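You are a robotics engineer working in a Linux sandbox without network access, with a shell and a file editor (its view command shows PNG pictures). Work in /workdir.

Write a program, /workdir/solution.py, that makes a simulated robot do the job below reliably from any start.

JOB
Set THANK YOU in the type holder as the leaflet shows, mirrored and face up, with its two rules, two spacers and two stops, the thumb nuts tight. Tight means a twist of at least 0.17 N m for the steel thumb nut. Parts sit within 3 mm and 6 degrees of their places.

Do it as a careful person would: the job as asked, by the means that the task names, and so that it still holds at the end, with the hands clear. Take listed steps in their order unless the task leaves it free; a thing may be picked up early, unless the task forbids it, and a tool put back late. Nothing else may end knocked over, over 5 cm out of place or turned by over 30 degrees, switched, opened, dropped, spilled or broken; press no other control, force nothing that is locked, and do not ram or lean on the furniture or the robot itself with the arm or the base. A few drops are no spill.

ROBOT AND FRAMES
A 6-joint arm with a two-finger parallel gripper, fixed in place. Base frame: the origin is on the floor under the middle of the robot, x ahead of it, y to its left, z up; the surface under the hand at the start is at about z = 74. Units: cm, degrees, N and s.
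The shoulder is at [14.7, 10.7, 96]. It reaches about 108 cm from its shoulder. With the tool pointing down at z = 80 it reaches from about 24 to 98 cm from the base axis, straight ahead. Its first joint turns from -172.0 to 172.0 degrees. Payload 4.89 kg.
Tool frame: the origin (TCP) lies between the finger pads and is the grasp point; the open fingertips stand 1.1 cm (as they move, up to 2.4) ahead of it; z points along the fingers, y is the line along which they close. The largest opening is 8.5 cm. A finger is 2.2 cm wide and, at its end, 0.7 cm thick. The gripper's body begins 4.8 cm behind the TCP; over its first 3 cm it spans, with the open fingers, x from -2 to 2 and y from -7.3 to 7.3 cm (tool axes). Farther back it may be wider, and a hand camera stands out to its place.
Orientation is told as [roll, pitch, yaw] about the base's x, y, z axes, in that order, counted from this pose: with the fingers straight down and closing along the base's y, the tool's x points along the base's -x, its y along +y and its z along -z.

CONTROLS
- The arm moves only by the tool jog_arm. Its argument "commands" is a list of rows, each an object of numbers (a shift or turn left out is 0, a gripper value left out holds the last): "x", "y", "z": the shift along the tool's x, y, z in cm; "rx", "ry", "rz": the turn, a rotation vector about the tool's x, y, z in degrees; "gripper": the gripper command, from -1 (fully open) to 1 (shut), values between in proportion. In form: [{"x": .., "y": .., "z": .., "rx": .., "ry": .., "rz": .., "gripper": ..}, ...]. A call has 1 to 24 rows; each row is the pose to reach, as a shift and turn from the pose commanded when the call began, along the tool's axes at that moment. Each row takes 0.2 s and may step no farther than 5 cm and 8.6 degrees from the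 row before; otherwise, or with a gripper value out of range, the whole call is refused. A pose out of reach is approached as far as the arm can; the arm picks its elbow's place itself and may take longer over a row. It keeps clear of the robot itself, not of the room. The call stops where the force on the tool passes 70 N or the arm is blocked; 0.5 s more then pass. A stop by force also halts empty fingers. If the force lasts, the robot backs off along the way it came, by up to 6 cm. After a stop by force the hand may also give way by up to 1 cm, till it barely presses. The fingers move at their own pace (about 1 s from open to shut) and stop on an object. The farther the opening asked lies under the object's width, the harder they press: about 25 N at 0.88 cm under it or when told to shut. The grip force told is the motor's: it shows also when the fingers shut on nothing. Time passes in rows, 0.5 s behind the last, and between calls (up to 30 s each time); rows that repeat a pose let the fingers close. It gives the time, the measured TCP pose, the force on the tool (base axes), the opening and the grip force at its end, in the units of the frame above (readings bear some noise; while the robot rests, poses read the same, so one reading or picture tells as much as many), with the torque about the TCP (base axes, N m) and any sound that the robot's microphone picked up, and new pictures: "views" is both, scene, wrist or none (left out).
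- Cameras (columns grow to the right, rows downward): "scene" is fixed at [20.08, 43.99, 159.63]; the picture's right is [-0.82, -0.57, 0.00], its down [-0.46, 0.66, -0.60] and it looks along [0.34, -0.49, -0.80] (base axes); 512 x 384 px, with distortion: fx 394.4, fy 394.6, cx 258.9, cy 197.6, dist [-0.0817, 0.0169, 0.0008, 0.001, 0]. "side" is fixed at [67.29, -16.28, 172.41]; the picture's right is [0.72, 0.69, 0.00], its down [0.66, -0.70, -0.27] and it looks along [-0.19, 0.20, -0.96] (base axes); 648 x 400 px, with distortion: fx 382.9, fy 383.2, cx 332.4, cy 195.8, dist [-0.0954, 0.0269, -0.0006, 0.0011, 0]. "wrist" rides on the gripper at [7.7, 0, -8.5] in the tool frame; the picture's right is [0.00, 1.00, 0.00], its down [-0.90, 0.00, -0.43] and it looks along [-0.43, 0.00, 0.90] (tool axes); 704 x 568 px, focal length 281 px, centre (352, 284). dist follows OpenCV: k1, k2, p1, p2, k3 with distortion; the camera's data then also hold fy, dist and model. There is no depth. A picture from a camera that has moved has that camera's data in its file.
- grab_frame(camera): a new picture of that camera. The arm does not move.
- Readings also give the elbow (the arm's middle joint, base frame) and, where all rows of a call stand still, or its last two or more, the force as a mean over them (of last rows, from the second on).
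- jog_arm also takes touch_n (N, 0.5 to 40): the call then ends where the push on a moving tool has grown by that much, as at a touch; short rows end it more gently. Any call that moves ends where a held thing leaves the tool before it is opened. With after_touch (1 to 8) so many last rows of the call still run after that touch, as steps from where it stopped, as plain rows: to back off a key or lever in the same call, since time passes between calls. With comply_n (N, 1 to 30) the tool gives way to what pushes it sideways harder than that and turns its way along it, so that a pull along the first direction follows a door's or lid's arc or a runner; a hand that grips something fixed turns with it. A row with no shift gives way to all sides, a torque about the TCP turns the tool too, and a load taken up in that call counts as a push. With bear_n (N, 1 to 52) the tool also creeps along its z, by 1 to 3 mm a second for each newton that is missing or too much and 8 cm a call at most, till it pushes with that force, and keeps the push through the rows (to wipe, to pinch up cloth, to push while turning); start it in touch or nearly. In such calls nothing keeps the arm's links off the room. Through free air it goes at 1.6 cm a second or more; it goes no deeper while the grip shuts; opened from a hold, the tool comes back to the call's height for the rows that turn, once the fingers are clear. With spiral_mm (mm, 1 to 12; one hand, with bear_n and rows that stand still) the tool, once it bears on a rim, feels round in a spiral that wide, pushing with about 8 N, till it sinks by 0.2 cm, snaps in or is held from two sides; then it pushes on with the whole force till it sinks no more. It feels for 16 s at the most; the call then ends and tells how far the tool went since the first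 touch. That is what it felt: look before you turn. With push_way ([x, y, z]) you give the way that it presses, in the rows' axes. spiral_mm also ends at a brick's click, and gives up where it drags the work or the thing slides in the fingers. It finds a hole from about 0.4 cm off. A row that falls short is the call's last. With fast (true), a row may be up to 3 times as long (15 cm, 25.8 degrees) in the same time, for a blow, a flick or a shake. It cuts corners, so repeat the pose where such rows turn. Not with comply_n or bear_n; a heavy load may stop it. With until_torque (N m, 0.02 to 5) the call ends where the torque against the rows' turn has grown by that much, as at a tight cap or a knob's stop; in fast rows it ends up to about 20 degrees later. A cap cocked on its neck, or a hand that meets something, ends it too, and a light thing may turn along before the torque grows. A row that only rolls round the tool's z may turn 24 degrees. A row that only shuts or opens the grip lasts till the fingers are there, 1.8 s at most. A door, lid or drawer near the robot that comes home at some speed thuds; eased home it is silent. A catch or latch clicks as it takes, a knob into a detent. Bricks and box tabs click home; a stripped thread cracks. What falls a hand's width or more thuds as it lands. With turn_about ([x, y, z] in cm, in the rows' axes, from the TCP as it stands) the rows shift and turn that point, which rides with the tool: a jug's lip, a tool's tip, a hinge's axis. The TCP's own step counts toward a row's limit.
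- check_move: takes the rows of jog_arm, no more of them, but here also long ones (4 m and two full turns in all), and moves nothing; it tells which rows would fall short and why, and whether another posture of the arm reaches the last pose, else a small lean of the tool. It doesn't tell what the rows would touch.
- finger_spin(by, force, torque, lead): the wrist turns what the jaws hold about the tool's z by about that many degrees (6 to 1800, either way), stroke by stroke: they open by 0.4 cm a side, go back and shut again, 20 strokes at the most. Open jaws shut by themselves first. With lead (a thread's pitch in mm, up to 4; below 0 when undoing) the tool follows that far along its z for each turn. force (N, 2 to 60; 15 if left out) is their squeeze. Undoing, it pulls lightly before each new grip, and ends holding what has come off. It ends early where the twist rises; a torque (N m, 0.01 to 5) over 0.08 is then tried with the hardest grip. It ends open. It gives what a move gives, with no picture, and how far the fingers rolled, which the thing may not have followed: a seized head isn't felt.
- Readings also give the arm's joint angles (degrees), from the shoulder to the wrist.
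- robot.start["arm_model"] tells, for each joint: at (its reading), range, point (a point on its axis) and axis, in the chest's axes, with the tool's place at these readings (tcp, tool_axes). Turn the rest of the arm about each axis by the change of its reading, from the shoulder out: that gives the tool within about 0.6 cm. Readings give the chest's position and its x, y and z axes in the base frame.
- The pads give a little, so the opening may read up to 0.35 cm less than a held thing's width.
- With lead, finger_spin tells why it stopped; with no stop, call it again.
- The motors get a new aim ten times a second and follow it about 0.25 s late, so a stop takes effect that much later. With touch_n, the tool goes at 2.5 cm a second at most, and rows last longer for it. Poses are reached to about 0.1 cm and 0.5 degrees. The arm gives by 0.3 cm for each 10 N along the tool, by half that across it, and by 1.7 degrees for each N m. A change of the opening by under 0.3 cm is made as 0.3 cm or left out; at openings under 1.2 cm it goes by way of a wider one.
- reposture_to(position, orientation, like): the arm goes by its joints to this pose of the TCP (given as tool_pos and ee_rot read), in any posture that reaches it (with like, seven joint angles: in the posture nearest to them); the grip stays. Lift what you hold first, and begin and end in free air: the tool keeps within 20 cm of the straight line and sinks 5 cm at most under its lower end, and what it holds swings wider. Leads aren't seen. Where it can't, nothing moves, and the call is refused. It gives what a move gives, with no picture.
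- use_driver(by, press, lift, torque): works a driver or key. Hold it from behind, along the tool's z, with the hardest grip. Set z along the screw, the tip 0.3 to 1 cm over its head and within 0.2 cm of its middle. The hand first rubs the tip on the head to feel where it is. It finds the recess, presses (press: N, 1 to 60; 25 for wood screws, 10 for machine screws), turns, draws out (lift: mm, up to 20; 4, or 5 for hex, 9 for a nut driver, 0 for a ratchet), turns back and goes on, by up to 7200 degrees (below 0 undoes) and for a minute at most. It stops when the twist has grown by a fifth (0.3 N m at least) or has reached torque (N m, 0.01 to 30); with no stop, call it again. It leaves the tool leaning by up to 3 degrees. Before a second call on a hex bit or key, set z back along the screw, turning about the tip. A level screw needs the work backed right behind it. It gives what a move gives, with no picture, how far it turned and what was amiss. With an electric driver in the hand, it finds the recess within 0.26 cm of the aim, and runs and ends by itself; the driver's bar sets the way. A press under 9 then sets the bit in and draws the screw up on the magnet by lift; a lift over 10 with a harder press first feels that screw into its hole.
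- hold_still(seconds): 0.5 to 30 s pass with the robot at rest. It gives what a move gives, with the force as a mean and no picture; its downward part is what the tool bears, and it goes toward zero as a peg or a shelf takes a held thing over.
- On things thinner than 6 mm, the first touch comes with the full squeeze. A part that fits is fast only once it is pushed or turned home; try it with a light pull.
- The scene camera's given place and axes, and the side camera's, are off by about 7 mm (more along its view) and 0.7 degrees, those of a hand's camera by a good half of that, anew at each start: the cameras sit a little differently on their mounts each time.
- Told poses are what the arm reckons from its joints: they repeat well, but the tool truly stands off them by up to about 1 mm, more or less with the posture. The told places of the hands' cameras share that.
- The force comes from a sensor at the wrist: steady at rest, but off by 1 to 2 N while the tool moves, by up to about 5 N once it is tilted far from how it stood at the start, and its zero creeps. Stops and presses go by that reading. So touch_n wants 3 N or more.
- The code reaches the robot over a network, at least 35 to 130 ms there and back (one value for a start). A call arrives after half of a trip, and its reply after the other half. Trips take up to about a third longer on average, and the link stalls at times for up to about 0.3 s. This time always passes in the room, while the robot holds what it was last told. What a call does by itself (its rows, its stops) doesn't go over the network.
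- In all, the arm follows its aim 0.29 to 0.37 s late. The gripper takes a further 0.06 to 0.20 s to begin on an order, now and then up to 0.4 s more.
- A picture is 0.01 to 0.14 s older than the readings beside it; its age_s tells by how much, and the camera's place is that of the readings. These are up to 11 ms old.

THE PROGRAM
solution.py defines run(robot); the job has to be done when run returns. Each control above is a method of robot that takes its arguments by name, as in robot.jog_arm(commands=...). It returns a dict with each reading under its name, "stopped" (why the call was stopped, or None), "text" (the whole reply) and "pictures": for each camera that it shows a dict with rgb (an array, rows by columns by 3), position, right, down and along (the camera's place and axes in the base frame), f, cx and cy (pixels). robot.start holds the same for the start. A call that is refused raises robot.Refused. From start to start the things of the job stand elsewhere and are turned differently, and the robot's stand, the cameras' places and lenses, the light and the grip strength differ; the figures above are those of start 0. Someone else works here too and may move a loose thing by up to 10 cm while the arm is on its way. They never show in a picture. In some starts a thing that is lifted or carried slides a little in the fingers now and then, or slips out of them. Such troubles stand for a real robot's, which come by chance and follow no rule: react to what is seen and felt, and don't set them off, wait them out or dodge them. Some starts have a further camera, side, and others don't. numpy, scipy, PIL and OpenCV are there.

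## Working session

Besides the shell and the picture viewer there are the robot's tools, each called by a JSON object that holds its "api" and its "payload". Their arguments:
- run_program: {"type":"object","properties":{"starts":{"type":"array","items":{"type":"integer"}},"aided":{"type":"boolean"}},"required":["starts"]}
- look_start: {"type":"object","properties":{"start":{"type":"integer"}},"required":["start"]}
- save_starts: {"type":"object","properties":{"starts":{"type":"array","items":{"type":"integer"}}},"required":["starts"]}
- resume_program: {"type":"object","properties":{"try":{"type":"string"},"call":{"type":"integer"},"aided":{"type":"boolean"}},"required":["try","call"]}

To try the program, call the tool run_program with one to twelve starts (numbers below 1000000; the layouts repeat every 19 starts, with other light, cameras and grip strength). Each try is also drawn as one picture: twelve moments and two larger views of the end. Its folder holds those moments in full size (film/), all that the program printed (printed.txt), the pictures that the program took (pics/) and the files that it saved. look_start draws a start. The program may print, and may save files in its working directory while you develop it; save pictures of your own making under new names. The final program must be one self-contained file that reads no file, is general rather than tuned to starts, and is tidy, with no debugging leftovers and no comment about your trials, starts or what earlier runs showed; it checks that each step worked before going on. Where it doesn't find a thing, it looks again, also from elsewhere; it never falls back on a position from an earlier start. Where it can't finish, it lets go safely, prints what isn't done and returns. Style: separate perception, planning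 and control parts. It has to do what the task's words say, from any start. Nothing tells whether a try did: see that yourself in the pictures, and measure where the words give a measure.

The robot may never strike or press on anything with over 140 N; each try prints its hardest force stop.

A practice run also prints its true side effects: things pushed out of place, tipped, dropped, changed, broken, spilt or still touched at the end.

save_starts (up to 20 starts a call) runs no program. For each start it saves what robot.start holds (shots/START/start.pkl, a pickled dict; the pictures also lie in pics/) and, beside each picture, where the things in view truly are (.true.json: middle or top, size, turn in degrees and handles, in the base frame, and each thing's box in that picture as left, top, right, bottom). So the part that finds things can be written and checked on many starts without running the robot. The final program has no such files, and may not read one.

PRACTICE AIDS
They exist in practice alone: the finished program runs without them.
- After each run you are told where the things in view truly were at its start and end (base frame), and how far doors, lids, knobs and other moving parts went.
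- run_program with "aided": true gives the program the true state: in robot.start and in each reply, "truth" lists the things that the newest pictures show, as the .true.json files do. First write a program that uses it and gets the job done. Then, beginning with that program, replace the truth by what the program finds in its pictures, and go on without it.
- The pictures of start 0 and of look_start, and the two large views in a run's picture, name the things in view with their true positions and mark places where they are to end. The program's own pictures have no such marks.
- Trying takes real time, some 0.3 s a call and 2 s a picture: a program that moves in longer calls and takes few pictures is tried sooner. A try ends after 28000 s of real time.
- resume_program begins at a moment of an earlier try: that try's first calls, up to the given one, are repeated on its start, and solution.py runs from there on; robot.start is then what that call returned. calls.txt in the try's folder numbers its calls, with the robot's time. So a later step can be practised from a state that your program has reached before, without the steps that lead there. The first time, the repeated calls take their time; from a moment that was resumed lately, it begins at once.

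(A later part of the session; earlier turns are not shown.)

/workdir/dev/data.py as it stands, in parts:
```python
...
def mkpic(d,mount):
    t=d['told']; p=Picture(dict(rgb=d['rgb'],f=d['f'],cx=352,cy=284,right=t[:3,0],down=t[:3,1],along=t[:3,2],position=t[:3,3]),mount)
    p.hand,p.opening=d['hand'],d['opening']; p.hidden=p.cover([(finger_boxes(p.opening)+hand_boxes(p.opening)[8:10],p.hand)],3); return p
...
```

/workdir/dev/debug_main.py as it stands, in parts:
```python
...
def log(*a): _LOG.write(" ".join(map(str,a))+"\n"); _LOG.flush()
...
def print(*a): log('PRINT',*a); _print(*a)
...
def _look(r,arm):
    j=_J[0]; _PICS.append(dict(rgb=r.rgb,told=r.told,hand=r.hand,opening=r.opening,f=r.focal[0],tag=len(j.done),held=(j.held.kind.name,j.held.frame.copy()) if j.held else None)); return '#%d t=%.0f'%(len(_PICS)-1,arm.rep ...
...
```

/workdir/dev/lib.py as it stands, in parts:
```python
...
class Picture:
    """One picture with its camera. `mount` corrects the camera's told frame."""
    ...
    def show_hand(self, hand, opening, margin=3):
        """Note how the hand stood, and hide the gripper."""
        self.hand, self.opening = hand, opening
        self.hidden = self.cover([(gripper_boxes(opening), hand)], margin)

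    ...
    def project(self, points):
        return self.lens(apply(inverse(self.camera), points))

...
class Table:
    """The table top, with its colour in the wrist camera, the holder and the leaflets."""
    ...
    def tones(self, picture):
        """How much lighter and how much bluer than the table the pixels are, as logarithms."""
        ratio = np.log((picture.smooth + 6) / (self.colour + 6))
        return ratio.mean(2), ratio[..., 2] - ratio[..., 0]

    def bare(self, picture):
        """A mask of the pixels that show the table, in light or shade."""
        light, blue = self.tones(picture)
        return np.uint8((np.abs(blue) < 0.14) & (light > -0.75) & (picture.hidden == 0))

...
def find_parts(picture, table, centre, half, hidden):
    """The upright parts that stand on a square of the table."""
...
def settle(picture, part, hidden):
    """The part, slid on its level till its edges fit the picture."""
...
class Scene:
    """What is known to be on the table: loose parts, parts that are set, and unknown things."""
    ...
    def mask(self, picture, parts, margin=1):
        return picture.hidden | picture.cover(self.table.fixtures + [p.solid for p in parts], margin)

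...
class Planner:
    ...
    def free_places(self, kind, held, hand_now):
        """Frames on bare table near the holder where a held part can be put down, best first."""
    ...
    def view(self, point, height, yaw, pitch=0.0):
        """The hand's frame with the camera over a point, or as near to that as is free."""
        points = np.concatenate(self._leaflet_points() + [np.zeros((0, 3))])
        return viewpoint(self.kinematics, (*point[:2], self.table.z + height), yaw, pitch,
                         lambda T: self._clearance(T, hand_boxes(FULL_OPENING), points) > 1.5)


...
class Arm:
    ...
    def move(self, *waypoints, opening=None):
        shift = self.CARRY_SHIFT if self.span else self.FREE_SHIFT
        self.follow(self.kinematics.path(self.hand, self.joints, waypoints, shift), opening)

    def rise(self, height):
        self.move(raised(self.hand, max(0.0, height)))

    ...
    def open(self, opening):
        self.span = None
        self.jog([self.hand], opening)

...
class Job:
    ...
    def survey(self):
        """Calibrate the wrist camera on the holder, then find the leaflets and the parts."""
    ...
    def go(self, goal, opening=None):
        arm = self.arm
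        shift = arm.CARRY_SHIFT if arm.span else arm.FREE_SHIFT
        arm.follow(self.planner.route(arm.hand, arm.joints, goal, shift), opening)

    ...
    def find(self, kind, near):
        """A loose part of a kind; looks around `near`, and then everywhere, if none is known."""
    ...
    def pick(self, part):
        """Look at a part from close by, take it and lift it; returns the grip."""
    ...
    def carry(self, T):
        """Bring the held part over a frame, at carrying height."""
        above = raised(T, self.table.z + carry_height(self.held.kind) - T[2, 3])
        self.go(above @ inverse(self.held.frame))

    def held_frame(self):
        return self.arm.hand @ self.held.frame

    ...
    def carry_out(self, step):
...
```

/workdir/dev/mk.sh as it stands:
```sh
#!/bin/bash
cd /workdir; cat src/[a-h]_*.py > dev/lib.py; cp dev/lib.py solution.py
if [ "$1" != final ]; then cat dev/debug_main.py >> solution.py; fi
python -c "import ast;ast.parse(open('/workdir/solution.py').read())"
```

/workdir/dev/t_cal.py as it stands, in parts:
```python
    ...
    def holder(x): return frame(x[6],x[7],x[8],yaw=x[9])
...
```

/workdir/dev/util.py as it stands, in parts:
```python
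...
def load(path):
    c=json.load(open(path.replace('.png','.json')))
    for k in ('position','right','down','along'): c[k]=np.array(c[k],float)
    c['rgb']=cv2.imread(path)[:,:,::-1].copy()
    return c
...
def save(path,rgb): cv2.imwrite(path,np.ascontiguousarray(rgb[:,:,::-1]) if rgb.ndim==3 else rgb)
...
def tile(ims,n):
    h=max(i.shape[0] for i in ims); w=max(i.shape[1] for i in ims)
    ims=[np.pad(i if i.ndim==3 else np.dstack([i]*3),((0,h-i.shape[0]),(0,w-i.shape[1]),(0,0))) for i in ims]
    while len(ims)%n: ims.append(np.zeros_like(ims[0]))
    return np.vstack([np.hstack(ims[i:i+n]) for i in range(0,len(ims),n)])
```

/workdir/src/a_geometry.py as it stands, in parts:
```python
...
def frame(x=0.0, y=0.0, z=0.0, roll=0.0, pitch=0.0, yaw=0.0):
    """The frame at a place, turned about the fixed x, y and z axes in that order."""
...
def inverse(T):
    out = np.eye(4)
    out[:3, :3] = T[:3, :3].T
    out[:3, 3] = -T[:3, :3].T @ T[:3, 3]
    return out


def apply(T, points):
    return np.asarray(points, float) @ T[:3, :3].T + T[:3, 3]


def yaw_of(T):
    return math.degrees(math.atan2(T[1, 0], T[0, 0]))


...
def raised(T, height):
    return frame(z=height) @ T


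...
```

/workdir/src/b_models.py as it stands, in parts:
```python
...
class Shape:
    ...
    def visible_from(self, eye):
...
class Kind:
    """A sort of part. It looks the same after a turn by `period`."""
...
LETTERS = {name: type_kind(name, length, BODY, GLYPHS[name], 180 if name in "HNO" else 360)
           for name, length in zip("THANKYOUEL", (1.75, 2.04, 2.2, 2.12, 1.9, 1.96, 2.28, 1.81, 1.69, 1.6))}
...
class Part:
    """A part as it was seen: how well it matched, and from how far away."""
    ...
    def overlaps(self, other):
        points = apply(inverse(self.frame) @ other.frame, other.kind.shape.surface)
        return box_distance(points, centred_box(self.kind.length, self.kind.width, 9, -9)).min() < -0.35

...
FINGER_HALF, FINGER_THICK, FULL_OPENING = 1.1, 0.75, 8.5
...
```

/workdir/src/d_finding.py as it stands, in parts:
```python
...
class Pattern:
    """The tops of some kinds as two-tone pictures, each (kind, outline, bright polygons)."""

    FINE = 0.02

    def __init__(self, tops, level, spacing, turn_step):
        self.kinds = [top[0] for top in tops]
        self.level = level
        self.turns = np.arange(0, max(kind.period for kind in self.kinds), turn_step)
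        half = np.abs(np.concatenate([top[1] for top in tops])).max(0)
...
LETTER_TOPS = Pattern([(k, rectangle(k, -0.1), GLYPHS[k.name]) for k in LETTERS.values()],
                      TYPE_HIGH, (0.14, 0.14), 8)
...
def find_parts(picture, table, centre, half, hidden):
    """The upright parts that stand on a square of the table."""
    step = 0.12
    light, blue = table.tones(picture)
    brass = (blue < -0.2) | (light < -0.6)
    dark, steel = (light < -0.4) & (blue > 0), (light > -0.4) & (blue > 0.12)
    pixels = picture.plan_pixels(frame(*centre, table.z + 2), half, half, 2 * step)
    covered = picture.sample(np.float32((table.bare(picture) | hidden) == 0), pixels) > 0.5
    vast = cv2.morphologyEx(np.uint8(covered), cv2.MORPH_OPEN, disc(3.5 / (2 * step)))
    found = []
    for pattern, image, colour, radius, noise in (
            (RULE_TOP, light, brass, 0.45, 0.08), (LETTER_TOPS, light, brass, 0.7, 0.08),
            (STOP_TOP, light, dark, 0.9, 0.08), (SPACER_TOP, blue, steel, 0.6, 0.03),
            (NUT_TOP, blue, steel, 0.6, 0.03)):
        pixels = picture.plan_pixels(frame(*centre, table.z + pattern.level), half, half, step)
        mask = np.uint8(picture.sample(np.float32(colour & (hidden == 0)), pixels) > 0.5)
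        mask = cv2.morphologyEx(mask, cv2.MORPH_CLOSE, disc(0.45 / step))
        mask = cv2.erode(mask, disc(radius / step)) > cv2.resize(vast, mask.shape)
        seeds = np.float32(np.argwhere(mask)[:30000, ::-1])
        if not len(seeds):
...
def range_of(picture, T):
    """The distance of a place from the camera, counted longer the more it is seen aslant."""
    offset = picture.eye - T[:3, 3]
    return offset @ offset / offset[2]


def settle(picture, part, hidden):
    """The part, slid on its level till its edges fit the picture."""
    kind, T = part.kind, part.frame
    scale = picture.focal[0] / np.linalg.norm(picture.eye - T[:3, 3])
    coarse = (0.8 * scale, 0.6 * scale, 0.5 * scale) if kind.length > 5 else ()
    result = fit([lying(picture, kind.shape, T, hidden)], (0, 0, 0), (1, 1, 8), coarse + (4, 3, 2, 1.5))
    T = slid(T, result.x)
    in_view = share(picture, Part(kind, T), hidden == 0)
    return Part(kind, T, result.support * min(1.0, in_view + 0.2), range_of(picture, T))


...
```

```bash
cd /workdir && sed -n '225,243p' runs/012_start6/calls.txt; cat > solution.py <<'EOF'
def brief(r):
    return ' | '.join(l for l in r['text'].split('\n') if not l.startswith(('chest','elbow','joint')))
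def twist(robot,torque,step=1.5,n=20):
    r=robot.jog_arm(commands=[dict(gripper=1.0)]); print('grip',r['opening'],r['gripper_force'],r['torque'])
    for k in range(3):
        r=robot.jog_arm(commands=[dict(rz=step*(i+1)) for i in range(n)],until_torque=torque); print('  turn',r['ee_rot'],r['torque'],r['stopped'])
        if r['stopped']: break
    r=robot.hold_still(seconds=0.5); print('  still',r['ee_rot'],r['torque'])
    r=robot.jog_arm(commands=[dict(gripper=0.25)]); print('open',r['opening'],r['torque'])
def run(robot):
    print(brief(robot.start))
    r=robot.finger_spin(by=900,force=15,torque=0.3,lead=1.0); print(brief(r))
    twist(robot,0.22)
    twist(robot,0.3)
    r=robot.finger_spin(by=200,force=15,torque=0.3,lead=1.0); print(brief(r))
    r=robot.finger_spin(by=200,force=40,torque=0.22,lead=1.0); print(brief(r))
EOF
```

```text
225 361.9 s grab_frame
226 363.4 s jog_arm
227 365.3 s jog_arm
228 367.4 s jog_arm
229 368.6 s jog_arm
230 369.7 s jog_arm
231 431.4 s finger_spin
232 432.5 s jog_arm
233 494.3 s finger_spin
234 495.4 s jog_arm
235 559.8 s finger_spin
236 562.5 s jog_arm
237 633.2 s finger_spin
238 634.3 s jog_arm
239 705.2 s finger_spin
240 706.3 s jog_arm
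241 776.4 s finger_spin
242 777.5 s jog_arm
243 778.8 s jog_arm
```

{"api": "resume_program", "payload": {"try": "012_start6", "call": 234}}

```text
start 6: the program ran to its end; ended at 630 s after 15 calls; force stops 0; side effects: none; picture: runs/013_start6/film.png
truly, at the start (base frame, cm): brass letter t middle [71.4, 14.4, 75.2], turned 65.0 degrees; brass letter h middle [79.2, 15.6, 75.2], turned 58.0 degrees; brass letter a middle [57.7, 1.7, 75.2], turned -166.0 degrees; brass letter n middle [53.3, -1.0, 75.2], turned -4.0 degrees; brass letter k middle [80.0, 6.5, 75.2], turned -40.0 degrees; blank spacer middle [69.7, -36.7, 75.0], turned 150.0 degrees; brass letter y middle [63.7, 29.1, 75.2], turned -64.0 degrees; brass letter o middle [77.2, -21.3, 75.2], turned -138.0 degrees; brass letter u middle [86.8, 20.7, 75.2], turned -62.0 degrees; blank spacer middle [70.0, -23.2, 75.0], turned -41.0 degrees; brass rule middle [57.4, -17.3, 75.2], turned 90.0 degrees; line stop middle [87.8, -34.1, 75.0], turned 4.0 degrees; brass rule middle [71.7, -47.5, 75.2], turned 159.0 degrees; line stop middle [75.1, -30.8, 75.0], turned -114.0 degrees; steel thumb nut middle [86.2, -49.7, 74.6], turned 136.0 degrees; steel thumb nut middle [69.1, -29.1, 74.6], turned -51.0 degrees
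truly, at the end (base frame, cm): brass letter t middle [74.3, -15.7, 75.8], turned -90.0 degrees; brass letter h middle [74.3, -13.8, 75.8], turned 90.0 degrees; brass letter a middle [74.3, -11.7, 75.8], turned -90.0 degrees; brass letter n middle [74.3, -9.5, 75.8], turned -90.0 degrees; brass letter k middle [74.3, -7.5, 75.8], turned -90.0 degrees; blank spacer middle [69.7, -7.5, 75.6], turned 90.0 degrees; brass letter y middle [69.7, -13.6, 75.8], turned -90.0 degrees; brass letter o middle [69.7, -11.5, 75.8], turned -90.0 degrees; brass letter u middle [69.7, -9.5, 75.8], turned -90.0 degrees; blank spacer middle [69.7, -15.6, 75.6], turned -90.0 degrees; brass rule middle [57.4, -17.3, 75.2], turned 90.0 degrees; line stop middle [69.7, -3.6, 75.6], turned -90.0 degrees; brass rule middle [71.7, -47.5, 75.2], turned 159.0 degrees; line stop middle [74.3, -3.5, 75.6], turned -90.0 degrees; steel thumb nut middle [86.2, -49.7, 74.6], turned 136.0 degrees; steel thumb nut middle [74.3, -1.7, 76.1], turned -50.0 degrees
t: 495.4 | tool_pos: [74.42, -1.62, 78.45] | ee_rot: [0.1, -0.1, -90.1] | wrist_force: [0.7, -0.8, -0.3] | torque: [0.11, 0.1, -0.02] | opening: 3.19 | gripper_force: 0.1
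t: 559.8 | tool_pos: [74.33, -1.56, 78.34] | ee_rot: [-0.4, 0.0, -161.1] | wrist_force: [0.6, -0.7, -0.6] | mean force: [0.56, -0.57, -0.75] | torque: [0.1, 0.08, 0.0] | opening: 3.51 | gripper_force: 0.0 | fingers rolled: 790.0 | strokes: 7
grip 2.28 21.5 [0.1, 0.09, 0.03]
  turn [-0.7, 0.0, 171.7] [0.18, 0.11, 0.02] None
  turn [-1.4, 0.1, 171.2] [0.3, 0.07, 0.03] None
  turn [-2.4, 0.2, 170.8] [0.4, 0.06, -0.02] None
  still [-2.4, 0.2, 170.8] [0.44, 0.02, 0.0]
open 3.15 [0.11, 0.14, 0.01]
grip 2.32 22.1 [0.1, 0.17, -0.01]
  turn [-2.3, 0.0, 170.8] [0.02, 0.05, 0.0] None
  turn [-2.7, 0.2, 170.9] [0.18, 0.05, -0.05] None
  turn [-3.7, 0.2, 170.4] [0.36, 0.06, -0.03] None
  still [-3.8, 0.2, 170.4] [0.42, 0.08, 0.02]
open 3.19 [0.17, 0.18, 0.02]
t: 609.1 | tool_pos: [74.33, -1.64, 78.36] | ee_rot: [2.4, 0.9, -29.4] | wrist_force: [0.3, -1.1, -0.6] | mean force: [0.36, -0.99, -0.55] | torque: [0.16, 0.05, 0.0] | opening: 3.51 | gripper_force: 0.0 | fingers rolled: 200.0 | strokes: 3
t: 630.1 | tool_pos: [74.29, -1.62, 78.37] | ee_rot: [2.3, 2.1, -48.9] | wrist_force: [1.4, -1.1, -0.7] | mean force: [1.12, -1.04, -0.76] | torque: [0.16, 0.22, 0.0] | opening: 3.48 | gripper_force: 0.0 | fingers rolled: 200.0 | strokes: 3
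```

```bash
cd /workdir && cat > solution.py <<'EOF'
def b(tag,r): print(tag,r['tool_pos'],r['wrist_force'],r['opening'],r['stopped'],r.get('sound'))
def run(robot):
    b('start',robot.start)
    b('grip',robot.jog_arm(commands=[dict(gripper=1.0)]))
    b('pull',robot.jog_arm(commands=[dict(z=-0.15*(i+1)) for i in range(16)],touch_n=4))
    for f in (3.5,7,10):
        b('down',robot.jog_arm(commands=[dict(z=0.15*(i+1)) for i in range(16)],touch_n=f))
    b('pull',robot.jog_arm(commands=[dict(z=-0.1*(i+1)) for i in range(6)],touch_n=4))
EOF
```

```text
(no output)
```

{"api": "resume_program", "payload": {"try": "012_start6", "call": 234}}

```text
start 6: the program ran to its end; ended at 503 s after 6 calls; force stops 0; side effects: type nut is still touched; picture: runs/014_start6/film.png
truly, at the start (base frame, cm): brass letter t middle [71.4, 14.4, 75.2], turned 65.0 degrees; brass letter h middle [79.2, 15.6, 75.2], turned 58.0 degrees; brass letter a middle [57.7, 1.7, 75.2], turned -166.0 degrees; brass letter n middle [53.3, -1.0, 75.2], turned -4.0 degrees; brass letter k middle [80.0, 6.5, 75.2], turned -40.0 degrees; blank spacer middle [69.7, -36.7, 75.0], turned 150.0 degrees; brass letter y middle [63.7, 29.1, 75.2], turned -64.0 degrees; brass letter o middle [77.2, -21.3, 75.2], turned -138.0 degrees; brass letter u middle [86.8, 20.7, 75.2], turned -62.0 degrees; blank spacer middle [70.0, -23.2, 75.0], turned -41.0 degrees; brass rule middle [57.4, -17.3, 75.2], turned 90.0 degrees; line stop middle [87.8, -34.1, 75.0], turned 4.0 degrees; brass rule middle [71.7, -47.5, 75.2], turned 159.0 degrees; line stop middle [75.1, -30.8, 75.0], turned -114.0 degrees; steel thumb nut middle [86.2, -49.7, 74.6], turned 136.0 degrees; steel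 thumb nut middle [69.1, -29.1, 74.6], turned -51.0 degrees
truly, at the end (base frame, cm): brass letter t middle [74.3, -15.7, 75.8], turned -90.0 degrees; brass letter h middle [74.3, -13.8, 75.8], turned 90.0 degrees; brass letter a middle [74.3, -11.7, 75.8], turned -90.0 degrees; brass letter n middle [74.3, -9.5, 75.8], turned -90.0 degrees; brass letter k middle [74.3, -7.5, 75.8], turned -90.0 degrees; blank spacer middle [69.7, -7.5, 75.6], turned 90.0 degrees; brass letter y middle [69.7, -13.6, 75.8], turned -90.0 degrees; brass letter o middle [69.7, -11.5, 75.8], turned -90.0 degrees; brass letter u middle [69.7, -9.5, 75.8], turned -90.0 degrees; blank spacer middle [69.7, -15.6, 75.6], turned -90.0 degrees; brass rule middle [57.4, -17.3, 75.2], turned 90.0 degrees; line stop middle [69.7, -3.6, 75.6], turned -90.0 degrees; brass rule middle [71.7, -47.5, 75.2], turned 159.0 degrees; line stop middle [74.3, -3.5, 75.6], turned -90.0 degrees; steel thumb nut middle [86.2, -49.7, 74.6], turned 136.0 degrees; steel thumb nut middle [74.3, -1.7, 76.2], turned -55.0 degrees
start [74.42, -1.62, 78.45] [0.7, -0.8, -0.3] 3.19 None None
grip [74.33, -1.63, 78.45] [-1.9, -1.3, 0.0] 2.28 None None
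pull [74.33, -1.63, 78.45] [0.4, -1.0, 0.0] 2.28 stopped in row 3: the force on the tool changed by as much as was asked; the commanded pose now lies on the row's line, as far along as the tool got None
down [74.33, -1.63, 78.45] [1.4, -0.7, -0.1] 2.28 stopped in row 3: the force on the tool changed by as much as was asked; the commanded pose now lies on the row's line, as far along as the tool got None
down [74.33, -1.63, 78.45] [1.1, -0.9, -0.1] 2.28 stopped in row 4: the force on the tool changed by as much as was asked; the commanded pose now lies on the row's line, as far along as the tool got None
down [74.32, -1.63, 78.44] [0.9, -1.0, -0.2] 2.28 stopped in row 5: the force on the tool changed by as much as was asked; the commanded pose now lies on the row's line, as far along as the tool got None
pull [74.32, -1.63, 78.44] [0.2, -1.1, -0.3] 2.28 stopped in row 4: the force on the tool changed by as much as was asked; the commanded pose now lies on the row's line, as far along as the tool got None
```

```bash
cd /workdir && cat > solution.py <<'EOF'
def run(robot):
    robot.jog_arm(commands=[dict(rz=-20*(i+1)) for i in range(4)])
    for s in range(5):
        r=robot.jog_arm(commands=[dict(gripper=1.0)]); out=[r['opening'],r['ee_rot'][2],r['tool_pos']]
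        for k in range(7):
            r=robot.jog_arm(commands=[dict(rz=4*(i+1)) for i in range(5)]); out.append((r['torque'][2],r.get('sound')) if r.get('sound') else r['torque'][2])
        print(out,r['wrist_force'],r['tool_pos'])
        robot.jog_arm(commands=[dict(gripper=0.25)])
        robot.jog_arm(commands=[dict(rz=-20*(i+1)) for i in range(7)])
EOF
```

```text
(no output)
```

{"api": "resume_program", "payload": {"try": "012_start6", "call": 234}}

```text
start 6: the program ran to its end; ended at 581 s after 51 calls; force stops 0; side effects: none; picture: runs/015_start6/film.png
truly, at the start (base frame, cm): brass letter t middle [71.4, 14.4, 75.2], turned 65.0 degrees; brass letter h middle [79.2, 15.6, 75.2], turned 58.0 degrees; brass letter a middle [57.7, 1.7, 75.2], turned -166.0 degrees; brass letter n middle [53.3, -1.0, 75.2], turned -4.0 degrees; brass letter k middle [80.0, 6.5, 75.2], turned -40.0 degrees; blank spacer middle [69.7, -36.7, 75.0], turned 150.0 degrees; brass letter y middle [63.7, 29.1, 75.2], turned -64.0 degrees; brass letter o middle [77.2, -21.3, 75.2], turned -138.0 degrees; brass letter u middle [86.8, 20.7, 75.2], turned -62.0 degrees; blank spacer middle [70.0, -23.2, 75.0], turned -41.0 degrees; brass rule middle [57.4, -17.3, 75.2], turned 90.0 degrees; line stop middle [87.8, -34.1, 75.0], turned 4.0 degrees; brass rule middle [71.7, -47.5, 75.2], turned 159.0 degrees; line stop middle [75.1, -30.8, 75.0], turned -114.0 degrees; steel thumb nut middle [86.2, -49.7, 74.6], turned 136.0 degrees; steel thumb nut middle [69.1, -29.1, 74.6], turned -51.0 degrees
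truly, at the end (base frame, cm): brass letter t middle [74.3, -15.7, 75.8], turned -90.0 degrees; brass letter h middle [74.3, -13.8, 75.8], turned 90.0 degrees; brass letter a middle [74.3, -11.7, 75.8], turned -90.0 degrees; brass letter n middle [74.3, -9.5, 75.8], turned -90.0 degrees; brass letter k middle [74.3, -7.5, 75.8], turned -90.0 degrees; blank spacer middle [69.7, -7.5, 75.6], turned 90.0 degrees; brass letter y middle [69.7, -13.6, 75.8], turned -90.0 degrees; brass letter o middle [69.7, -11.5, 75.8], turned -90.0 degrees; brass letter u middle [69.7, -9.5, 75.8], turned -90.0 degrees; blank spacer middle [69.7, -15.6, 75.6], turned -90.0 degrees; brass rule middle [57.4, -17.3, 75.2], turned 90.0 degrees; line stop middle [69.7, -3.6, 75.6], turned -90.0 degrees; brass rule middle [71.7, -47.5, 75.2], turned 159.0 degrees; line stop middle [74.3, -3.5, 75.6], turned -90.0 degrees; steel thumb nut middle [86.2, -49.7, 74.6], turned 136.0 degrees; steel thumb nut middle [74.3, -1.7, 76.1], turned -50.0 degrees
[2.28, -9.8, [74.43, -1.57, 78.47], 0.02, 0.02, 0.03, 0.01, 0.03, 0.03, 0.03] [-5.0, -0.9, -0.3] [74.26, -1.6, 78.46]
[2.28, -10.0, [74.37, -1.58, 78.45], 0.02, 0.02, 0.01, 0.02, 0.03, 0.03, 0.03] [-1.1, 1.5, 0.2] [74.34, -1.6, 78.4]
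[2.24, -10.1, [74.38, -1.57, 78.44], 0.02, 0.02, 0.02, 0.14, 0.19, 0.13, 0.16] [-2.0, 0.7, -0.4] [74.36, -1.56, 78.4]
[2.28, -9.8, [74.34, -1.56, 78.43], 0.1, 0.11, 0.12, 0.15, 0.2, 0.13, 0.1] [-2.2, 1.0, -0.4] [74.38, -1.55, 78.41]
[2.28, -10.2, [74.42, -1.6, 78.45], 0.1, 0.12, 0.15, 0.14, 0.18, 0.11, 0.16] [-1.5, 1.0, -0.4] [74.32, -1.59, 78.43]
```

```bash
cd /workdir && cat > solution.py <<'EOF'
def ang(robot):
    r=robot.grab_frame(camera='wrist')
    t=[x for x in r['truth'] if 'nut' in str(x.get('name',x))] if isinstance(r['truth'],list) else r['truth']
    return t
def run(robot):
    print(ang(robot))
    for dz in (0,0.35):
        robot.jog_arm(commands=[dict(z=dz)])
        r=robot.jog_arm(commands=[dict(gripper=1.0)]); out=[r['opening'],r['ee_rot'][2],r['tool_pos']]
        for k in range(24):
            r=robot.jog_arm(commands=[dict(rz=2*(i+1)) for i in range(2)]); out.append((r['torque'][2],r['opening']))
        print(out)
        robot.jog_arm(commands=[dict(gripper=0.25)])
        robot.jog_arm(commands=[dict(rz=-24*(i+1)) for i in range(4)])
        for t in (0.18,0.21,0.24,0.27,0.3):
            r=robot.jog_arm(commands=[dict(gripper=1.0)]); y=r['ee_rot'][2]
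            r=robot.jog_arm(commands=[dict(rz=4*(i+1)) for i in range(24)],until_torque=t); print(dz,t,round(y-r['ee_rot'][2]),r['torque'][2],(r['stopped'] or '')[:70])
            robot.jog_arm(commands=[dict(gripper=0.25)])
            robot.jog_arm(commands=[dict(rz=(r['ee_rot'][2]-y)/5*(i+1)) for i in range(5)])
        print(ang(robot))
EOF
```

```text
(no output)
```

{"api": "resume_program", "payload": {"try": "015_start6", "call": 285, "aided": true}}

```text
start 6: the program ran to its end; ended at 749 s after 99 calls; force stops 0; side effects: none; picture: runs/016_start6/film.png
truly, at the start (base frame, cm): brass letter t middle [71.4, 14.4, 75.2], turned 65.0 degrees; brass letter h middle [79.2, 15.6, 75.2], turned 58.0 degrees; brass letter a middle [57.7, 1.7, 75.2], turned -166.0 degrees; brass letter n middle [53.3, -1.0, 75.2], turned -4.0 degrees; brass letter k middle [80.0, 6.5, 75.2], turned -40.0 degrees; blank spacer middle [69.7, -36.7, 75.0], turned 150.0 degrees; brass letter y middle [63.7, 29.1, 75.2], turned -64.0 degrees; brass letter o middle [77.2, -21.3, 75.2], turned -138.0 degrees; brass letter u middle [86.8, 20.7, 75.2], turned -62.0 degrees; blank spacer middle [70.0, -23.2, 75.0], turned -41.0 degrees; brass rule middle [57.4, -17.3, 75.2], turned 90.0 degrees; line stop middle [87.8, -34.1, 75.0], turned 4.0 degrees; brass rule middle [71.7, -47.5, 75.2], turned 159.0 degrees; line stop middle [75.1, -30.8, 75.0], turned -114.0 degrees; steel thumb nut middle [86.2, -49.7, 74.6], turned 136.0 degrees; steel thumb nut middle [69.1, -29.1, 74.6], turned -51.0 degrees
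truly, at the end (base frame, cm): brass letter t middle [74.3, -15.7, 75.8], turned -90.0 degrees; brass letter h middle [74.3, -13.8, 75.8], turned 90.0 degrees; brass letter a middle [74.3, -11.7, 75.8], turned -90.0 degrees; brass letter n middle [74.3, -9.5, 75.8], turned -90.0 degrees; brass letter k middle [74.3, -7.5, 75.8], turned -90.0 degrees; blank spacer middle [69.7, -7.5, 75.6], turned 90.0 degrees; brass letter y middle [69.7, -13.6, 75.8], turned -90.0 degrees; brass letter o middle [69.7, -11.5, 75.8], turned -90.0 degrees; brass letter u middle [69.7, -9.5, 75.8], turned -90.0 degrees; blank spacer middle [69.7, -15.6, 75.6], turned -90.0 degrees; brass rule middle [57.4, -17.3, 75.2], turned 90.0 degrees; line stop middle [69.7, -3.6, 75.6], turned -90.0 degrees; brass rule middle [71.7, -47.5, 75.2], turned 159.0 degrees; line stop middle [74.3, -3.5, 75.6], turned -90.0 degrees; steel thumb nut middle [86.2, -49.7, 74.6], turned 136.0 degrees; steel thumb nut middle [74.3, -1.7, 76.1], turned -55.0 degrees
[{'name': 'steel thumb nut', 'centre': [86.2, -49.7, 74.6], 'size': [2.3, 2.3, 1.3], 'yaw': 136.0, 'tilt': 0, 'foot_top_z': [74.0, 75.3]}, {'name': 'steel thumb nut', 'centre': [74.3, -1.7, 76.1], 'size': [2.3, 2.3, 1.3], 'yaw': -50.0, 'tilt': 0, 'foot_top_z': [75.5, 76.8]}]
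[2.28, -10.2, [74.38, -1.59, 78.43], (0.13, 2.28), (0.18, 2.28), (0.15, 2.28), (0.14, 2.28), (0.09, 2.28), (0.06, 2.28), (0.08, 2.24), (0.14, 2.28), (0.14, 2.28), (0.14, 2.28), (0.09, 2.28), (0.11, 2.28), (0.19, 2.24), (0.18, 2.28), (0.15, 2.28), (0.11, 2.28), (0.08, 2.28), (0.07, 2.28), (0.11, 2.24), (0.14, 2.28), (0.12, 2.28), (0.1, 2.28), (0.06, 2.28), (0.12, 2.24)]
0 0.18 8 -0.1 stopped in row 3: the torque grew by the amount asked; the commanded p
0 0.21 96 0.11 
0 0.24 96 0.12 
0 0.27 96 0.1 
0 0.3 96 0.12 
[{'name': 'steel thumb nut', 'centre': [86.2, -49.7, 74.6], 'size': [2.3, 2.3, 1.3], 'yaw': 136.0, 'tilt': 0, 'foot_top_z': [74.0, 75.3]}, {'name': 'steel thumb nut', 'centre': [74.3, -1.7, 76.1], 'size': [2.3, 2.3, 1.3], 'yaw': -52.0, 'tilt': 0, 'foot_top_z': [75.5, 76.8]}]
[2.28, -10.4, [74.4, -1.56, 78.14], (0.06, 2.28), (0.16, 2.24), (0.15, 2.28), (0.15, 2.28), (0.12, 2.28), (0.09, 2.28), (0.04, 2.28), (0.08, 2.24), (0.16, 2.28), (0.13, 2.28), (0.1, 2.28), (0.08, 2.28), (0.13, 2.28), (0.16, 2.28), (0.17, 2.28), (0.14, 2.28), (0.07, 2.28), (0.06, 2.28), (0.09, 2.24), (0.12, 2.28), (0.16, 2.28), (0.12, 2.28), (0.1, 2.28), (0.09, 2.28)]
0.35 0.18 10 -0.09 stopped in row 4: the torque grew by the amount asked; the commanded p
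0.35 0.21 96 0.06 
0.35 0.24 96 0.09 
0.35 0.27 96 0.08 
0.35 0.3 96 0.07 
[{'name': 'steel thumb nut', 'centre': [86.2, -49.7, 74.6], 'size': [2.3, 2.3, 1.3], 'yaw': 136.0, 'tilt': 0, 'foot_top_z': [74.0, 75.3]}, {'name': 'steel thumb nut', 'centre': [74.3, -1.7, 76.1], 'size': [2.3, 2.3, 1.3], 'yaw': -55.0, 'tilt': 0, 'foot_top_z': [75.5, 76.8]}]
```

```bash
cd /workdir && grep -n "finger_spin" runs/012_start5/calls.txt | tail -4; cat > solution.py <<'EOF'
def brief(r):
    return ' | '.join(l for l in r['text'].split('\n') if not l.startswith(('chest','elbow','joint','wrist','mean')))
def ang(robot):
    r=robot.grab_frame(camera='wrist')
    return [x['yaw'] for x in r['truth'] if 'nut' in x['name'] and x['centre'][2]>75.5]
def run(robot):
    r=robot.finger_spin(by=600,force=60,torque=0.3,lead=1.0); print(brief(r),ang(robot))
    for t in (0.18,0.15,0.1,0.3):
        r=robot.finger_spin(by=150,force=60,torque=t,lead=1.0); print(t,brief(r),ang(robot))
    r=robot.jog_arm(commands=[dict(rz=(r['ee_rot'][2]+10)/10*(i+1)) for i in range(10)])
    for step in (24,12,2):
      for t in (0.2,0.23,0.26):
        r=robot.jog_arm(commands=[dict(gripper=1.0)]); y=r['ee_rot'][2]
        r=robot.jog_arm(commands=[dict(rz=step*(i+1)) for i in range(min(24,96//step))],until_torque=t); print(step,t,round(y-r['ee_rot'][2]),r['torque'][2],bool(r['stopped']),ang(robot))
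        robot.jog_arm(commands=[dict(gripper=0.25)])
        robot.jog_arm(commands=[dict(rz=(r['ee_rot'][2]-y)/5*(i+1)) for i in range(5)])
EOF
```

```text
260:260 990.1 s finger_spin
278:278 1081.5 s finger_spin
280:280 1144.0 s finger_spin
282:282 1203.5 s finger_spin
```

{"api": "resume_program", "payload": {"try": "012_start6", "call": 234, "aided": true}}

```text
start 6: the program ran to its end; ended at 678 s after 56 calls; force stops 0; side effects: none; picture: runs/017_start6/film.png
truly, at the start (base frame, cm): brass letter t middle [71.4, 14.4, 75.2], turned 65.0 degrees; brass letter h middle [79.2, 15.6, 75.2], turned 58.0 degrees; brass letter a middle [57.7, 1.7, 75.2], turned -166.0 degrees; brass letter n middle [53.3, -1.0, 75.2], turned -4.0 degrees; brass letter k middle [80.0, 6.5, 75.2], turned -40.0 degrees; blank spacer middle [69.7, -36.7, 75.0], turned 150.0 degrees; brass letter y middle [63.7, 29.1, 75.2], turned -64.0 degrees; brass letter o middle [77.2, -21.3, 75.2], turned -138.0 degrees; brass letter u middle [86.8, 20.7, 75.2], turned -62.0 degrees; blank spacer middle [70.0, -23.2, 75.0], turned -41.0 degrees; brass rule middle [57.4, -17.3, 75.2], turned 90.0 degrees; line stop middle [87.8, -34.1, 75.0], turned 4.0 degrees; brass rule middle [71.7, -47.5, 75.2], turned 159.0 degrees; line stop middle [75.1, -30.8, 75.0], turned -114.0 degrees; steel thumb nut middle [86.2, -49.7, 74.6], turned 136.0 degrees; steel thumb nut middle [69.1, -29.1, 74.6], turned -51.0 degrees
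truly, at the end (base frame, cm): brass letter t middle [74.3, -15.7, 75.8], turned -90.0 degrees; brass letter h middle [74.3, -13.8, 75.8], turned 90.0 degrees; brass letter a middle [74.3, -11.7, 75.8], turned -90.0 degrees; brass letter n middle [74.3, -9.5, 75.8], turned -90.0 degrees; brass letter k middle [74.3, -7.5, 75.8], turned -90.0 degrees; blank spacer middle [69.7, -7.5, 75.6], turned 90.0 degrees; brass letter y middle [69.7, -13.6, 75.8], turned -90.0 degrees; brass letter o middle [69.7, -11.5, 75.8], turned -90.0 degrees; brass letter u middle [69.7, -9.5, 75.8], turned -90.0 degrees; blank spacer middle [69.7, -15.6, 75.6], turned -90.0 degrees; brass rule middle [57.4, -17.3, 75.2], turned 90.0 degrees; line stop middle [69.7, -3.6, 75.6], turned -90.0 degrees; brass rule middle [71.7, -47.5, 75.2], turned 159.0 degrees; line stop middle [74.3, -3.5, 75.6], turned -90.0 degrees; steel thumb nut middle [86.2, -49.7, 74.6], turned 136.0 degrees; steel thumb nut middle [74.3, -1.7, 76.1], turned -52.0 degrees
t: 541.3 | tool_pos: [74.25, -1.61, 78.34] | ee_rot: [-0.4, 0.0, -149.6] | torque: [0.13, 0.12, 0.01] | opening: 3.48 | gripper_force: 0.0 | fingers rolled: 600.0 | strokes: 4 [-50.0]
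0.18 t: 566.3 | tool_pos: [74.31, -1.54, 78.4] | ee_rot: [-0.3, 0.3, -15.2] | torque: [0.06, 0.14, 0.01] | opening: 3.48 | gripper_force: 0.1 | fingers rolled: 41.0 | strokes: 2 | stopped: the twist at the wrist rose to the torque asked for [-50.0]
0.15 t: 579.7 | tool_pos: [74.32, -1.54, 78.41] | ee_rot: [-0.2, 0.3, -18.7] | torque: [0.13, 0.12, 0.0] | opening: 3.48 | gripper_force: 0.0 | fingers rolled: 0.0 | strokes: 2 | stopped: the twist at the wrist rose to the torque asked for [-50.0]
0.1 t: 593.4 | tool_pos: [74.33, -1.55, 78.42] | ee_rot: [-0.2, 0.3, -18.1] | torque: [0.12, 0.02, -0.01] | opening: 3.48 | gripper_force: 0.0 | fingers rolled: 0.0 | strokes: 2 | stopped: the twist at the wrist rose to the torque asked for [-50.0]
0.3 t: 602.8 | tool_pos: [74.37, -1.55, 78.43] | ee_rot: [0.0, -0.3, -168.0] | torque: [0.15, 0.16, 0.02] | opening: 3.51 | gripper_force: 0.1 | fingers rolled: 150.0 | strokes: 2 [-50.0]
24 0.2 10 -0.05 True [-50.0]
24 0.23 96 0.13 False [-50.0]
24 0.26 96 0.16 False [-50.0]
12 0.2 9 -0.07 True [-50.0]
12 0.23 96 0.14 False [-51.0]
12 0.26 96 0.13 False [-51.0]
2 0.2 12 -0.07 True [-51.0]
2 0.23 48 0.1 False [-51.0]
2 0.26 48 0.08 False [-52.0]
```

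```bash
cd /workdir && grep -n -B1 -A8 "STEP N\|STEP U" runs/012_start2/log.txt | cut -c1-170 | sed 's/  */ /g' | head -30; cat dev/data.py; sed -n 1,40p dev/util.py
```

```text
70- check True (array([-0.015, 0.003, 0. , -0. , 0.004, 0.35 ]), 0.8292682926829268)
71:STEP N on the first line's side
72- grasp N q0.95 r25 [ 92.273 3.449 74.03 0. -0. -112.827] -> [-0.2 0. 3.5 0. -0. 0. ] final True open 4.2
73- look #27 t=133
74-PRINT N on the first line's side: the N is no longer where it was
75- look #28 t=139
76- grasp N q0.92 r23 [ 92.332 3.405 74.03 0. -0. -113.061] -> [-0.2 0. 3.5 0. -0. 0. ] final True open 4.2
77- look #29 t=142
78- grasp N q0.95 r23 [ 92.314 3.462 74.03 0. -0. -112.836] -> [-0.2 0. 3.5 0. -0. 0. ] final True open 4.2
79- feel [ 0. 0. -3.49] 6 -> False H[-34.789 15.245 3.55 -0.1 -0.1 157.221] F[-0.1, 0.5, 0.6]
--
154- check True (array([-0.001, 0.047, -0. , 0.001, 0.007, 0.036]), 0.8145161290322581)
155:STEP U on the second line's side
156- grasp U q0.96 r21 [ 78.061 -3.503 74.03 0. -0. -117.886] -> [-0.3 0. 3.5 0. -0. 0. ] final True open 4.2
157- look #44 t=276
158-PRINT U on the second line's side: the U is no longer where it was
159- look #45 t=283
160- grasp U q0.91 r22 [ 78.058 -3.513 74.03 0. -0. -117.896] -> [-0.3 0. 3.5 0. -0. 0. ] final True open 4.2
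161- look #46 t=287
162-PRINT U on the second line's side: the U is no longer where it was
163- look #47 t=294
import sys,time,pickle,json,glob; sys.path.insert(0,'/workdir/dev')
from lib import *
from util import save,tile
np.set_printoptions(suppress=True,precision=3,linewidth=170)
def truth(i):
    T={}
    for c in ['scene','wrist','side']:
        for t in json.load(open(f'/workdir/shots/{i%19}/pics/000_{c}.true.json'))['things']: T[(t['name'],tuple(t['centre']))]=t
    return [(n.split()[-1].upper() if 'letter' in n else n.split()[-1],np.array(t['centre']),t['yaw']) for (n,_),t in T.items()]
def mkpic(d,mount):
    t=d['told']; p=Picture(dict(rgb=d['rgb'],f=d['f'],cx=352,cy=284,right=t[:3,0],down=t[:3,1],along=t[:3,2],position=t[:3,3]),mount)
    p.hand,p.opening=d['hand'],d['opening']; p.hidden=p.cover([(finger_boxes(p.opening)+hand_boxes(p.opening)[8:10],p.hand)],3); return p
def survey(i):
    L=pickle.load(open(glob.glob(f'/workdir/runs/00[57]_start{i}/log.pkl')[0],'rb'))
    return L['H'],L['mount'],[mkpic(d,L['mount']) for d in L['pics']]
STARTS=[0,1,2,4,5,6,8,10,11,13,15,17]
import numpy as np, cv2, json, pickle
def load(path):
    c=json.load(open(path.replace('.png','.json')))
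    for k in ('position','right','down','along'): c[k]=np.array(c[k],float)
    c['rgb']=cv2.imread(path)[:,:,::-1].copy()
    return c
def ray(c,u,v):
    p=np.array([[[u,v]]],float)
    K=np.array([[c['f'],0,c['cx']],[0,c.get('fy',c['f']),c['cy']],[0,0,1]])
    x,y=cv2.undistortPoints(p,K,np.array(c.get('dist',[0]*5),float))[0,0]
    d=c['along']+x*c['right']+y*c['down']
    return d/np.linalg.norm(d)
def onz(c,u,v,z):
    d=ray(c,u,v); return c['position']+d*(z-c['position'][2])/d[2]
def proj(c,P):
    P=np.asarray(P,float)-c['position']
    x=P@c['right']/(P@c['along']); y=P@c['down']/(P@c['along'])
    if 'dist' in c:
        k1,k2,p1,p2,k3=c['dist']; r2=x*x+y*y; g=1+k1*r2+k2*r2**2+k3*r2**3
        x,y=x*g+2*p1*x*y+p2*(r2+2*x*x), y*g+p1*(r2+2*y*y)+2*p2*x*y
    return np.stack([c['cx']+c['f']*x,c['cy']+c.get('fy',c['f'])*y],-1)
def tri(obs):
    A=np.zeros((3,3));b=np.zeros(3)
    for c,u,v in obs:
        d=ray(c,u,v);M=np.eye(3)-np.outer(d,d);A+=M;b+=M@c['position']
    return np.linalg.solve(A,b)
def save(path,rgb): cv2.imwrite(path,np.ascontiguousarray(rgb[:,:,::-1]) if rgb.ndim==3 else rgb)
def ortho(c,origin,ex,ey,xr,yr,res):
    xs=np.arange(xr[0],xr[1],res); ys=np.arange(yr[1],yr[0],-res)
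    X,Y=np.meshgrid(xs,ys)
    P=np.asarray(origin,float)+X[...,None]*np.asarray(ex,float)+Y[...,None]*np.asarray(ey,float)
    uv=proj(c,P).astype(np.float32)
    return cv2.remap(c['rgb'],uv[...,0],uv[...,1],cv2.INTER_CUBIC)
def grid(im,xr,yr,res,step=1):
    im=im.copy()
    for x in np.arange(np.ceil(xr[0]),xr[1],step):
        u=int(round((x-xr[0])/res)); cv2.line(im,(u,0),(u,10),(255,0,0)); cv2.putText(im,'%g'%x,(u-6,22),0,.35,(255,0,0))
    for y in np.arange(np.ceil(yr[0]),yr[1],step):
        v=int(round((yr[1]-y)/res)); cv2.line(im,(0,v),(10,v),(255,0,0)); cv2.putText(im,'%g'%y,(12,v+4),0,.35,(255,0,0))
    return im
```

```bash
cd /workdir/dev && cat >> data.py <<'EOF'
def runlog(run):
    L=pickle.load(open(f'/workdir/runs/{run}/log.pkl','rb'))
    F=sorted(glob.glob(f'/workdir/runs/{run}/pics/*wrist.png'))[1:]
    def pic(i):
        d=dict(L['pics'][i]); d['rgb']=cv2.imread(F[i])[:,:,::-1]
        p=mkpic(d,L['mount']); p.show_hand(p.hand,p.opening); p.held=d['held']; p.tag=d['tag']; p.extra=d.get('extra'); return p
    table=Table(L['H'],pic(0)); table.leaflets=L['leaflets']
    return L,table,pic
def draw(p,part,im=None,col=(255,0,0),z=1):
    im=p.rgb.copy() if im is None else im
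    sh=part.kind.shape; vis=sh.visible_from(apply(inverse(part.frame),p.eye))
    for u,v in (p.project(apply(part.frame,sh.points[vis]))+0.5)*z-0.5:
        if 0<=u<im.shape[1]-1 and 0<=v<im.shape[0]-1: im[int(round(v)),int(round(u))]=col
    return im
EOF
cat > t1.py <<'EOF'
from data import *
L,table,pic=runlog('012_start2')
ims=[]
for i,k,T in ((27,'N',frame(92.3,3.45,74.03,yaw=-112.8)),(44,'U',frame(78.06,-3.5,74.03,yaw=-117.9))):
    p=pic(i); sc=Scene(table); hid=sc.mask(p,[])
    print([(q.kind.name,round(q.quality,2)) for q in find_parts(p,table,T[:2,3],11,hid)], settle(p,Part(LETTERS[k],T),hid).quality)
    light,blue=table.tones(p); brass=(blue<-0.2)|(light<-0.6)
    u,v=np.int32(p.project(T[:3,3]))
    c=lambda im: cv2.resize(im[max(v-110,0):v+110,u-150:u+150],None,fx=1.6,fy=1.6)
    ims+=[c(p.rgb),c(np.dstack([brass*255,table.bare(p)*128,hid*255]).astype(np.uint8))]
save('/workdir/pics/t.png',tile(ims,2))
EOF
python t1.py
```

```text
[] 0.9454545454545454
[('E', np.float64(0.8))] 0.9875
```

View /workdir/pics/t.png

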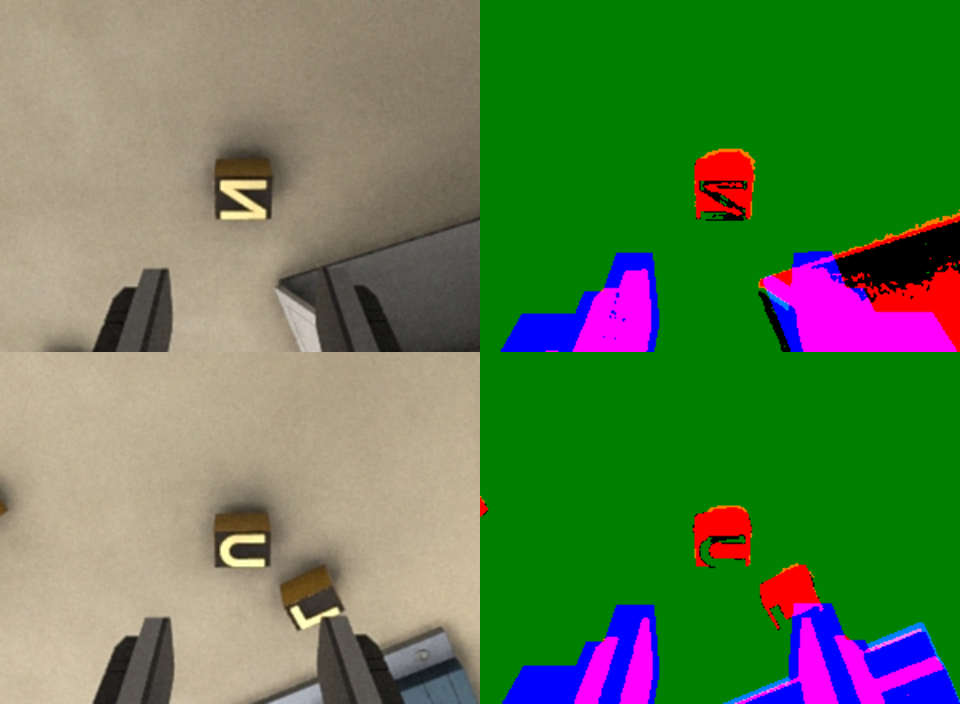

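```bash
cd /workdir && python - <<'EOF'
p='src/d_finding.py'
s=open(p).read()
s=s.replace("brass = (blue < -0.2) | (light < -0.6)","brass = (blue < -0.2) | (light < -0.6) | ((light > 0.15) & (blue < 0.05))")
s=s.replace("(LETTER_TOPS, light, brass, 0.7, 0.08)","(LETTER_TOPS, light, brass, 0.55, 0.08)")
s=s.replace("    return Part(kind, T, result.support * min(1.0, in_view + 0.2), range_of(picture, T))",
"""    wholeness = min(1.0, in_view + 0.2) if kind.length > 5 else in_view ** 2
    return Part(kind, T, result.support * wholeness, range_of(picture, T))""")
open(p,'w').write(s)
EOF
cat > dev/drop_main.py <<'EOF'
def _things(robot):
    return robot.grab_frame(camera='scene')['truth']
def _run(robot):
    job=Job(robot); arm=job.arm
    rng=np.random.default_rng(int(abs(robot.start['pictures']['scene']['position'][0])*1000))
    job.survey(); table=job.table
    gf=robot.grab_frame; last={}
    def look():
        r=gf(camera='wrist'); last['t']=r['truth']
        picture=Picture(r['pictures']['wrist'],arm.mount); picture.show_hand(arm.hand,arm.opening)
        _look(picture,arm); return picture
    nset=int(rng.integers(2,8))
    for step in job.steps[:nset]: job.carry_out(step)
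    rest=list(job.steps[nset:]); rng.shuffle(rest)
    spots=[(-3,2),(-14,-3),(-8,-8.3)]
    for n,step in enumerate(rest):
        try:
            part=job.find(step.kind,None)
            job.pick(part)
            if n<len(spots): place=table.holder@frame(*np.array(spots[n])+rng.uniform(-1.5,1.5,2),yaw=rng.uniform(-60,60))
            else:
                places=list(itertools.islice(job.planner.free_places(step.kind,job.held.frame,arm.hand),6)); place=places[int(rng.integers(len(places)))]
            job.carry(place)
            tilt=frame(roll=rng.uniform(-25,25),pitch=rng.uniform(-45,28)) if n>=len(spots) else frame(roll=rng.uniform(-10,10),pitch=rng.uniform(-15,15))
            arm.move(raised(arm.hand,1.5)); arm.move(arm.hand@tilt)
            at=job.held_frame()[:3,3]
            job.held=None; arm.open(7.0); arm.rise(6)
        except Trouble as t:
            log('TROUBLE',t); job.held=None; at=arm.hand[:3,3]; arm.open(7.0); arm.rise(8)
        known=[(p.kind.name,p.frame) for p in job.scene.loose]; done=[(p.kind.name,p.frame) for p in job.scene.set]
        job.go(job.planner.view(at,22,yaw_of(table.holder)+90),FULL_OPENING); look()
        name=step.kind.name
        c=[t for t in last['t'] if t['name'].lower().endswith(' '+name.lower())]
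        if not c: continue
        t=min(c,key=lambda t:np.linalg.norm(np.array(t['centre'][:2])-at[:2])); c=np.array(t['centre'])
        _PICS[-1]['extra']=dict(kind=name,truth=t,at=at,loose=known,set=done,all=last['t'])
        log('DROP',len(_PICS)-1,name,np.round(apply(inverse(table.holder),c),1),'tilt',t['tilt'],'moved',round(np.linalg.norm(c[:2]-at[:2]),1))
        for x,y,turn in ((12,0,90),(-12,0,90),(0,-12,0),(0,12,0)):
            job.go(job.planner.view(c+table.holder[:3,:3]@(x,y,0),17,yaw_of(table.holder)+turn),FULL_OPENING); look()
        ghost=Kind('junk',step.kind.length,step.kind.width,step.kind.height,step.kind.shape,360)
        job.scene.set.append(Part(ghost,frame(c[0],c[1],c[2]-1.1,yaw=t['yaw']))); job.scene.loose=[p for p in job.scene.loose if not p.overlaps(job.scene.set[-1])]
EOF
bash dev/mk.sh; cat dev/drop_main.py >> solution.py; cd dev; python t1.py; python t_det.py 2>&1 | tail -14 | cut -c1-200
```

```text
[('N', np.float64(0.92))] 0.9454545454545454
[('U', np.float64(0.94)), ('E', np.float64(0.8))] 0.9875
15 12.7 2 missing [] bad []
17 39.4 2 missing [('O', [-31.0, -10.0]), ('U', [-19.0, -29.0])] bad []
T 12 d [0.084 0.151] yaw [0.247 1.276] q [0.738 0.89 ]
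H 12 d [0.068 0.192] yaw [0.465 0.631] q [0.712 0.899]
A 12 d [0.056 0.194] yaw [0.203 0.435] q [0.823 0.907]
N 12 d [0.068 0.145] yaw [0.322 0.578] q [0.666 0.928]
K 12 d [0.089 0.185] yaw [0.247 1.532] q [0.804 0.901]
Y 12 d [0.081 0.151] yaw [0.171 0.989] q [0.758 0.889]
O 11 d [0.083 0.208] yaw [0.315 1.068] q [0.758 0.883]
U 11 d [0.048 0.17 ] yaw [0.373 0.9  ] q [0.788 0.921]
rule 23 d [0.054 0.159] yaw [0.255 0.521] q [0.66  0.928]
stop 24 d [0.061 0.192] yaw [0.197 0.587] q [0.765 0.865]
spacer 24 d [0.073 0.208] yaw [0.292 0.673] q [0.727 0.85 ]
nut 24 d [0.067 0.188] yaw [0.    0.001] q [0.663 0.841]
```

```bash
cd /workdir/dev && cat t_det.py | head -30; cat > t1.py <<'EOF'
from data import *
H,mount,P=survey(17)
table=Table(H,P[0]); ims=[]
for p in (P[6],P[7]):
    light,blue=table.tones(p); brass=(blue<-0.2)|(light<-0.6); b2=(light>0.15)&(blue<0.05)
    ims+=[p.rgb,np.dstack([brass*255,b2*255,(light>0.35)*255]).astype(np.uint8)]
save('/workdir/pics/t.png',cv2.resize(tile(ims,2),None,fx=0.7,fy=0.7))
EOF
python t1.py
```

```text
from data import *
rows=[]
for i in STARTS:
    H,m,P=survey(i); H[2,3]=74; tb=Table(H,P[0]); TR=truth(i); t0=time.time(); tb.find_leaflets(P); S=Scene(tb); cl=[]
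    for j,p in enumerate(P):
        S.update(p,p.eye[:2],28); cl.append(len(S.clutter))
    used=set(); bad=[]
    for f in S.loose:
        d=[np.linalg.norm(c[:2]-f.frame[:2,3]) for n,c,y in TR]; k=int(np.argmin(d)); n,c,y=TR[k]
        ok=d[k]<0.5 and n==f.kind.name and (n=='nut' or abs(wrap(yaw_of(f.frame)-y,f.kind.period))<5)
        loc=apply(inverse(tb.middle),f.frame[:3,3])
        if ok: used.add(k); rows.append((n,d[k],abs(wrap(yaw_of(f.frame)-y,f.kind.period)),f.quality))
        elif not(f.kind.name in 'EL' and min(np.linalg.norm(loc[:2]-q) for q in ((-15,2.5),(-26.5,-9.5)))<1): bad.append((f.kind.name,round(float(f.quality),2),np.round(loc[:2]).tolist(),round(float(d[k]),1)))
    print(i,round(time.time()-t0,1),len(tb.leaflets),'missing',[(TR[k][0],np.round(apply(inverse(tb.middle),TR[k][1])[:2]).tolist()) for k in range(len(TR)) if k not in used],'bad',bad)
for n in list('THANKYOU')+['rule','stop','spacer','nut']:
    g=np.array([r[1:] for r in rows if r[0]==n]); print(n,len(g),'d',np.percentile(g[:,0],[50,100]),'yaw',np.percentile(g[:,1],[50,100]),'q',np.percentile(g[:,2],[0,50]))
```

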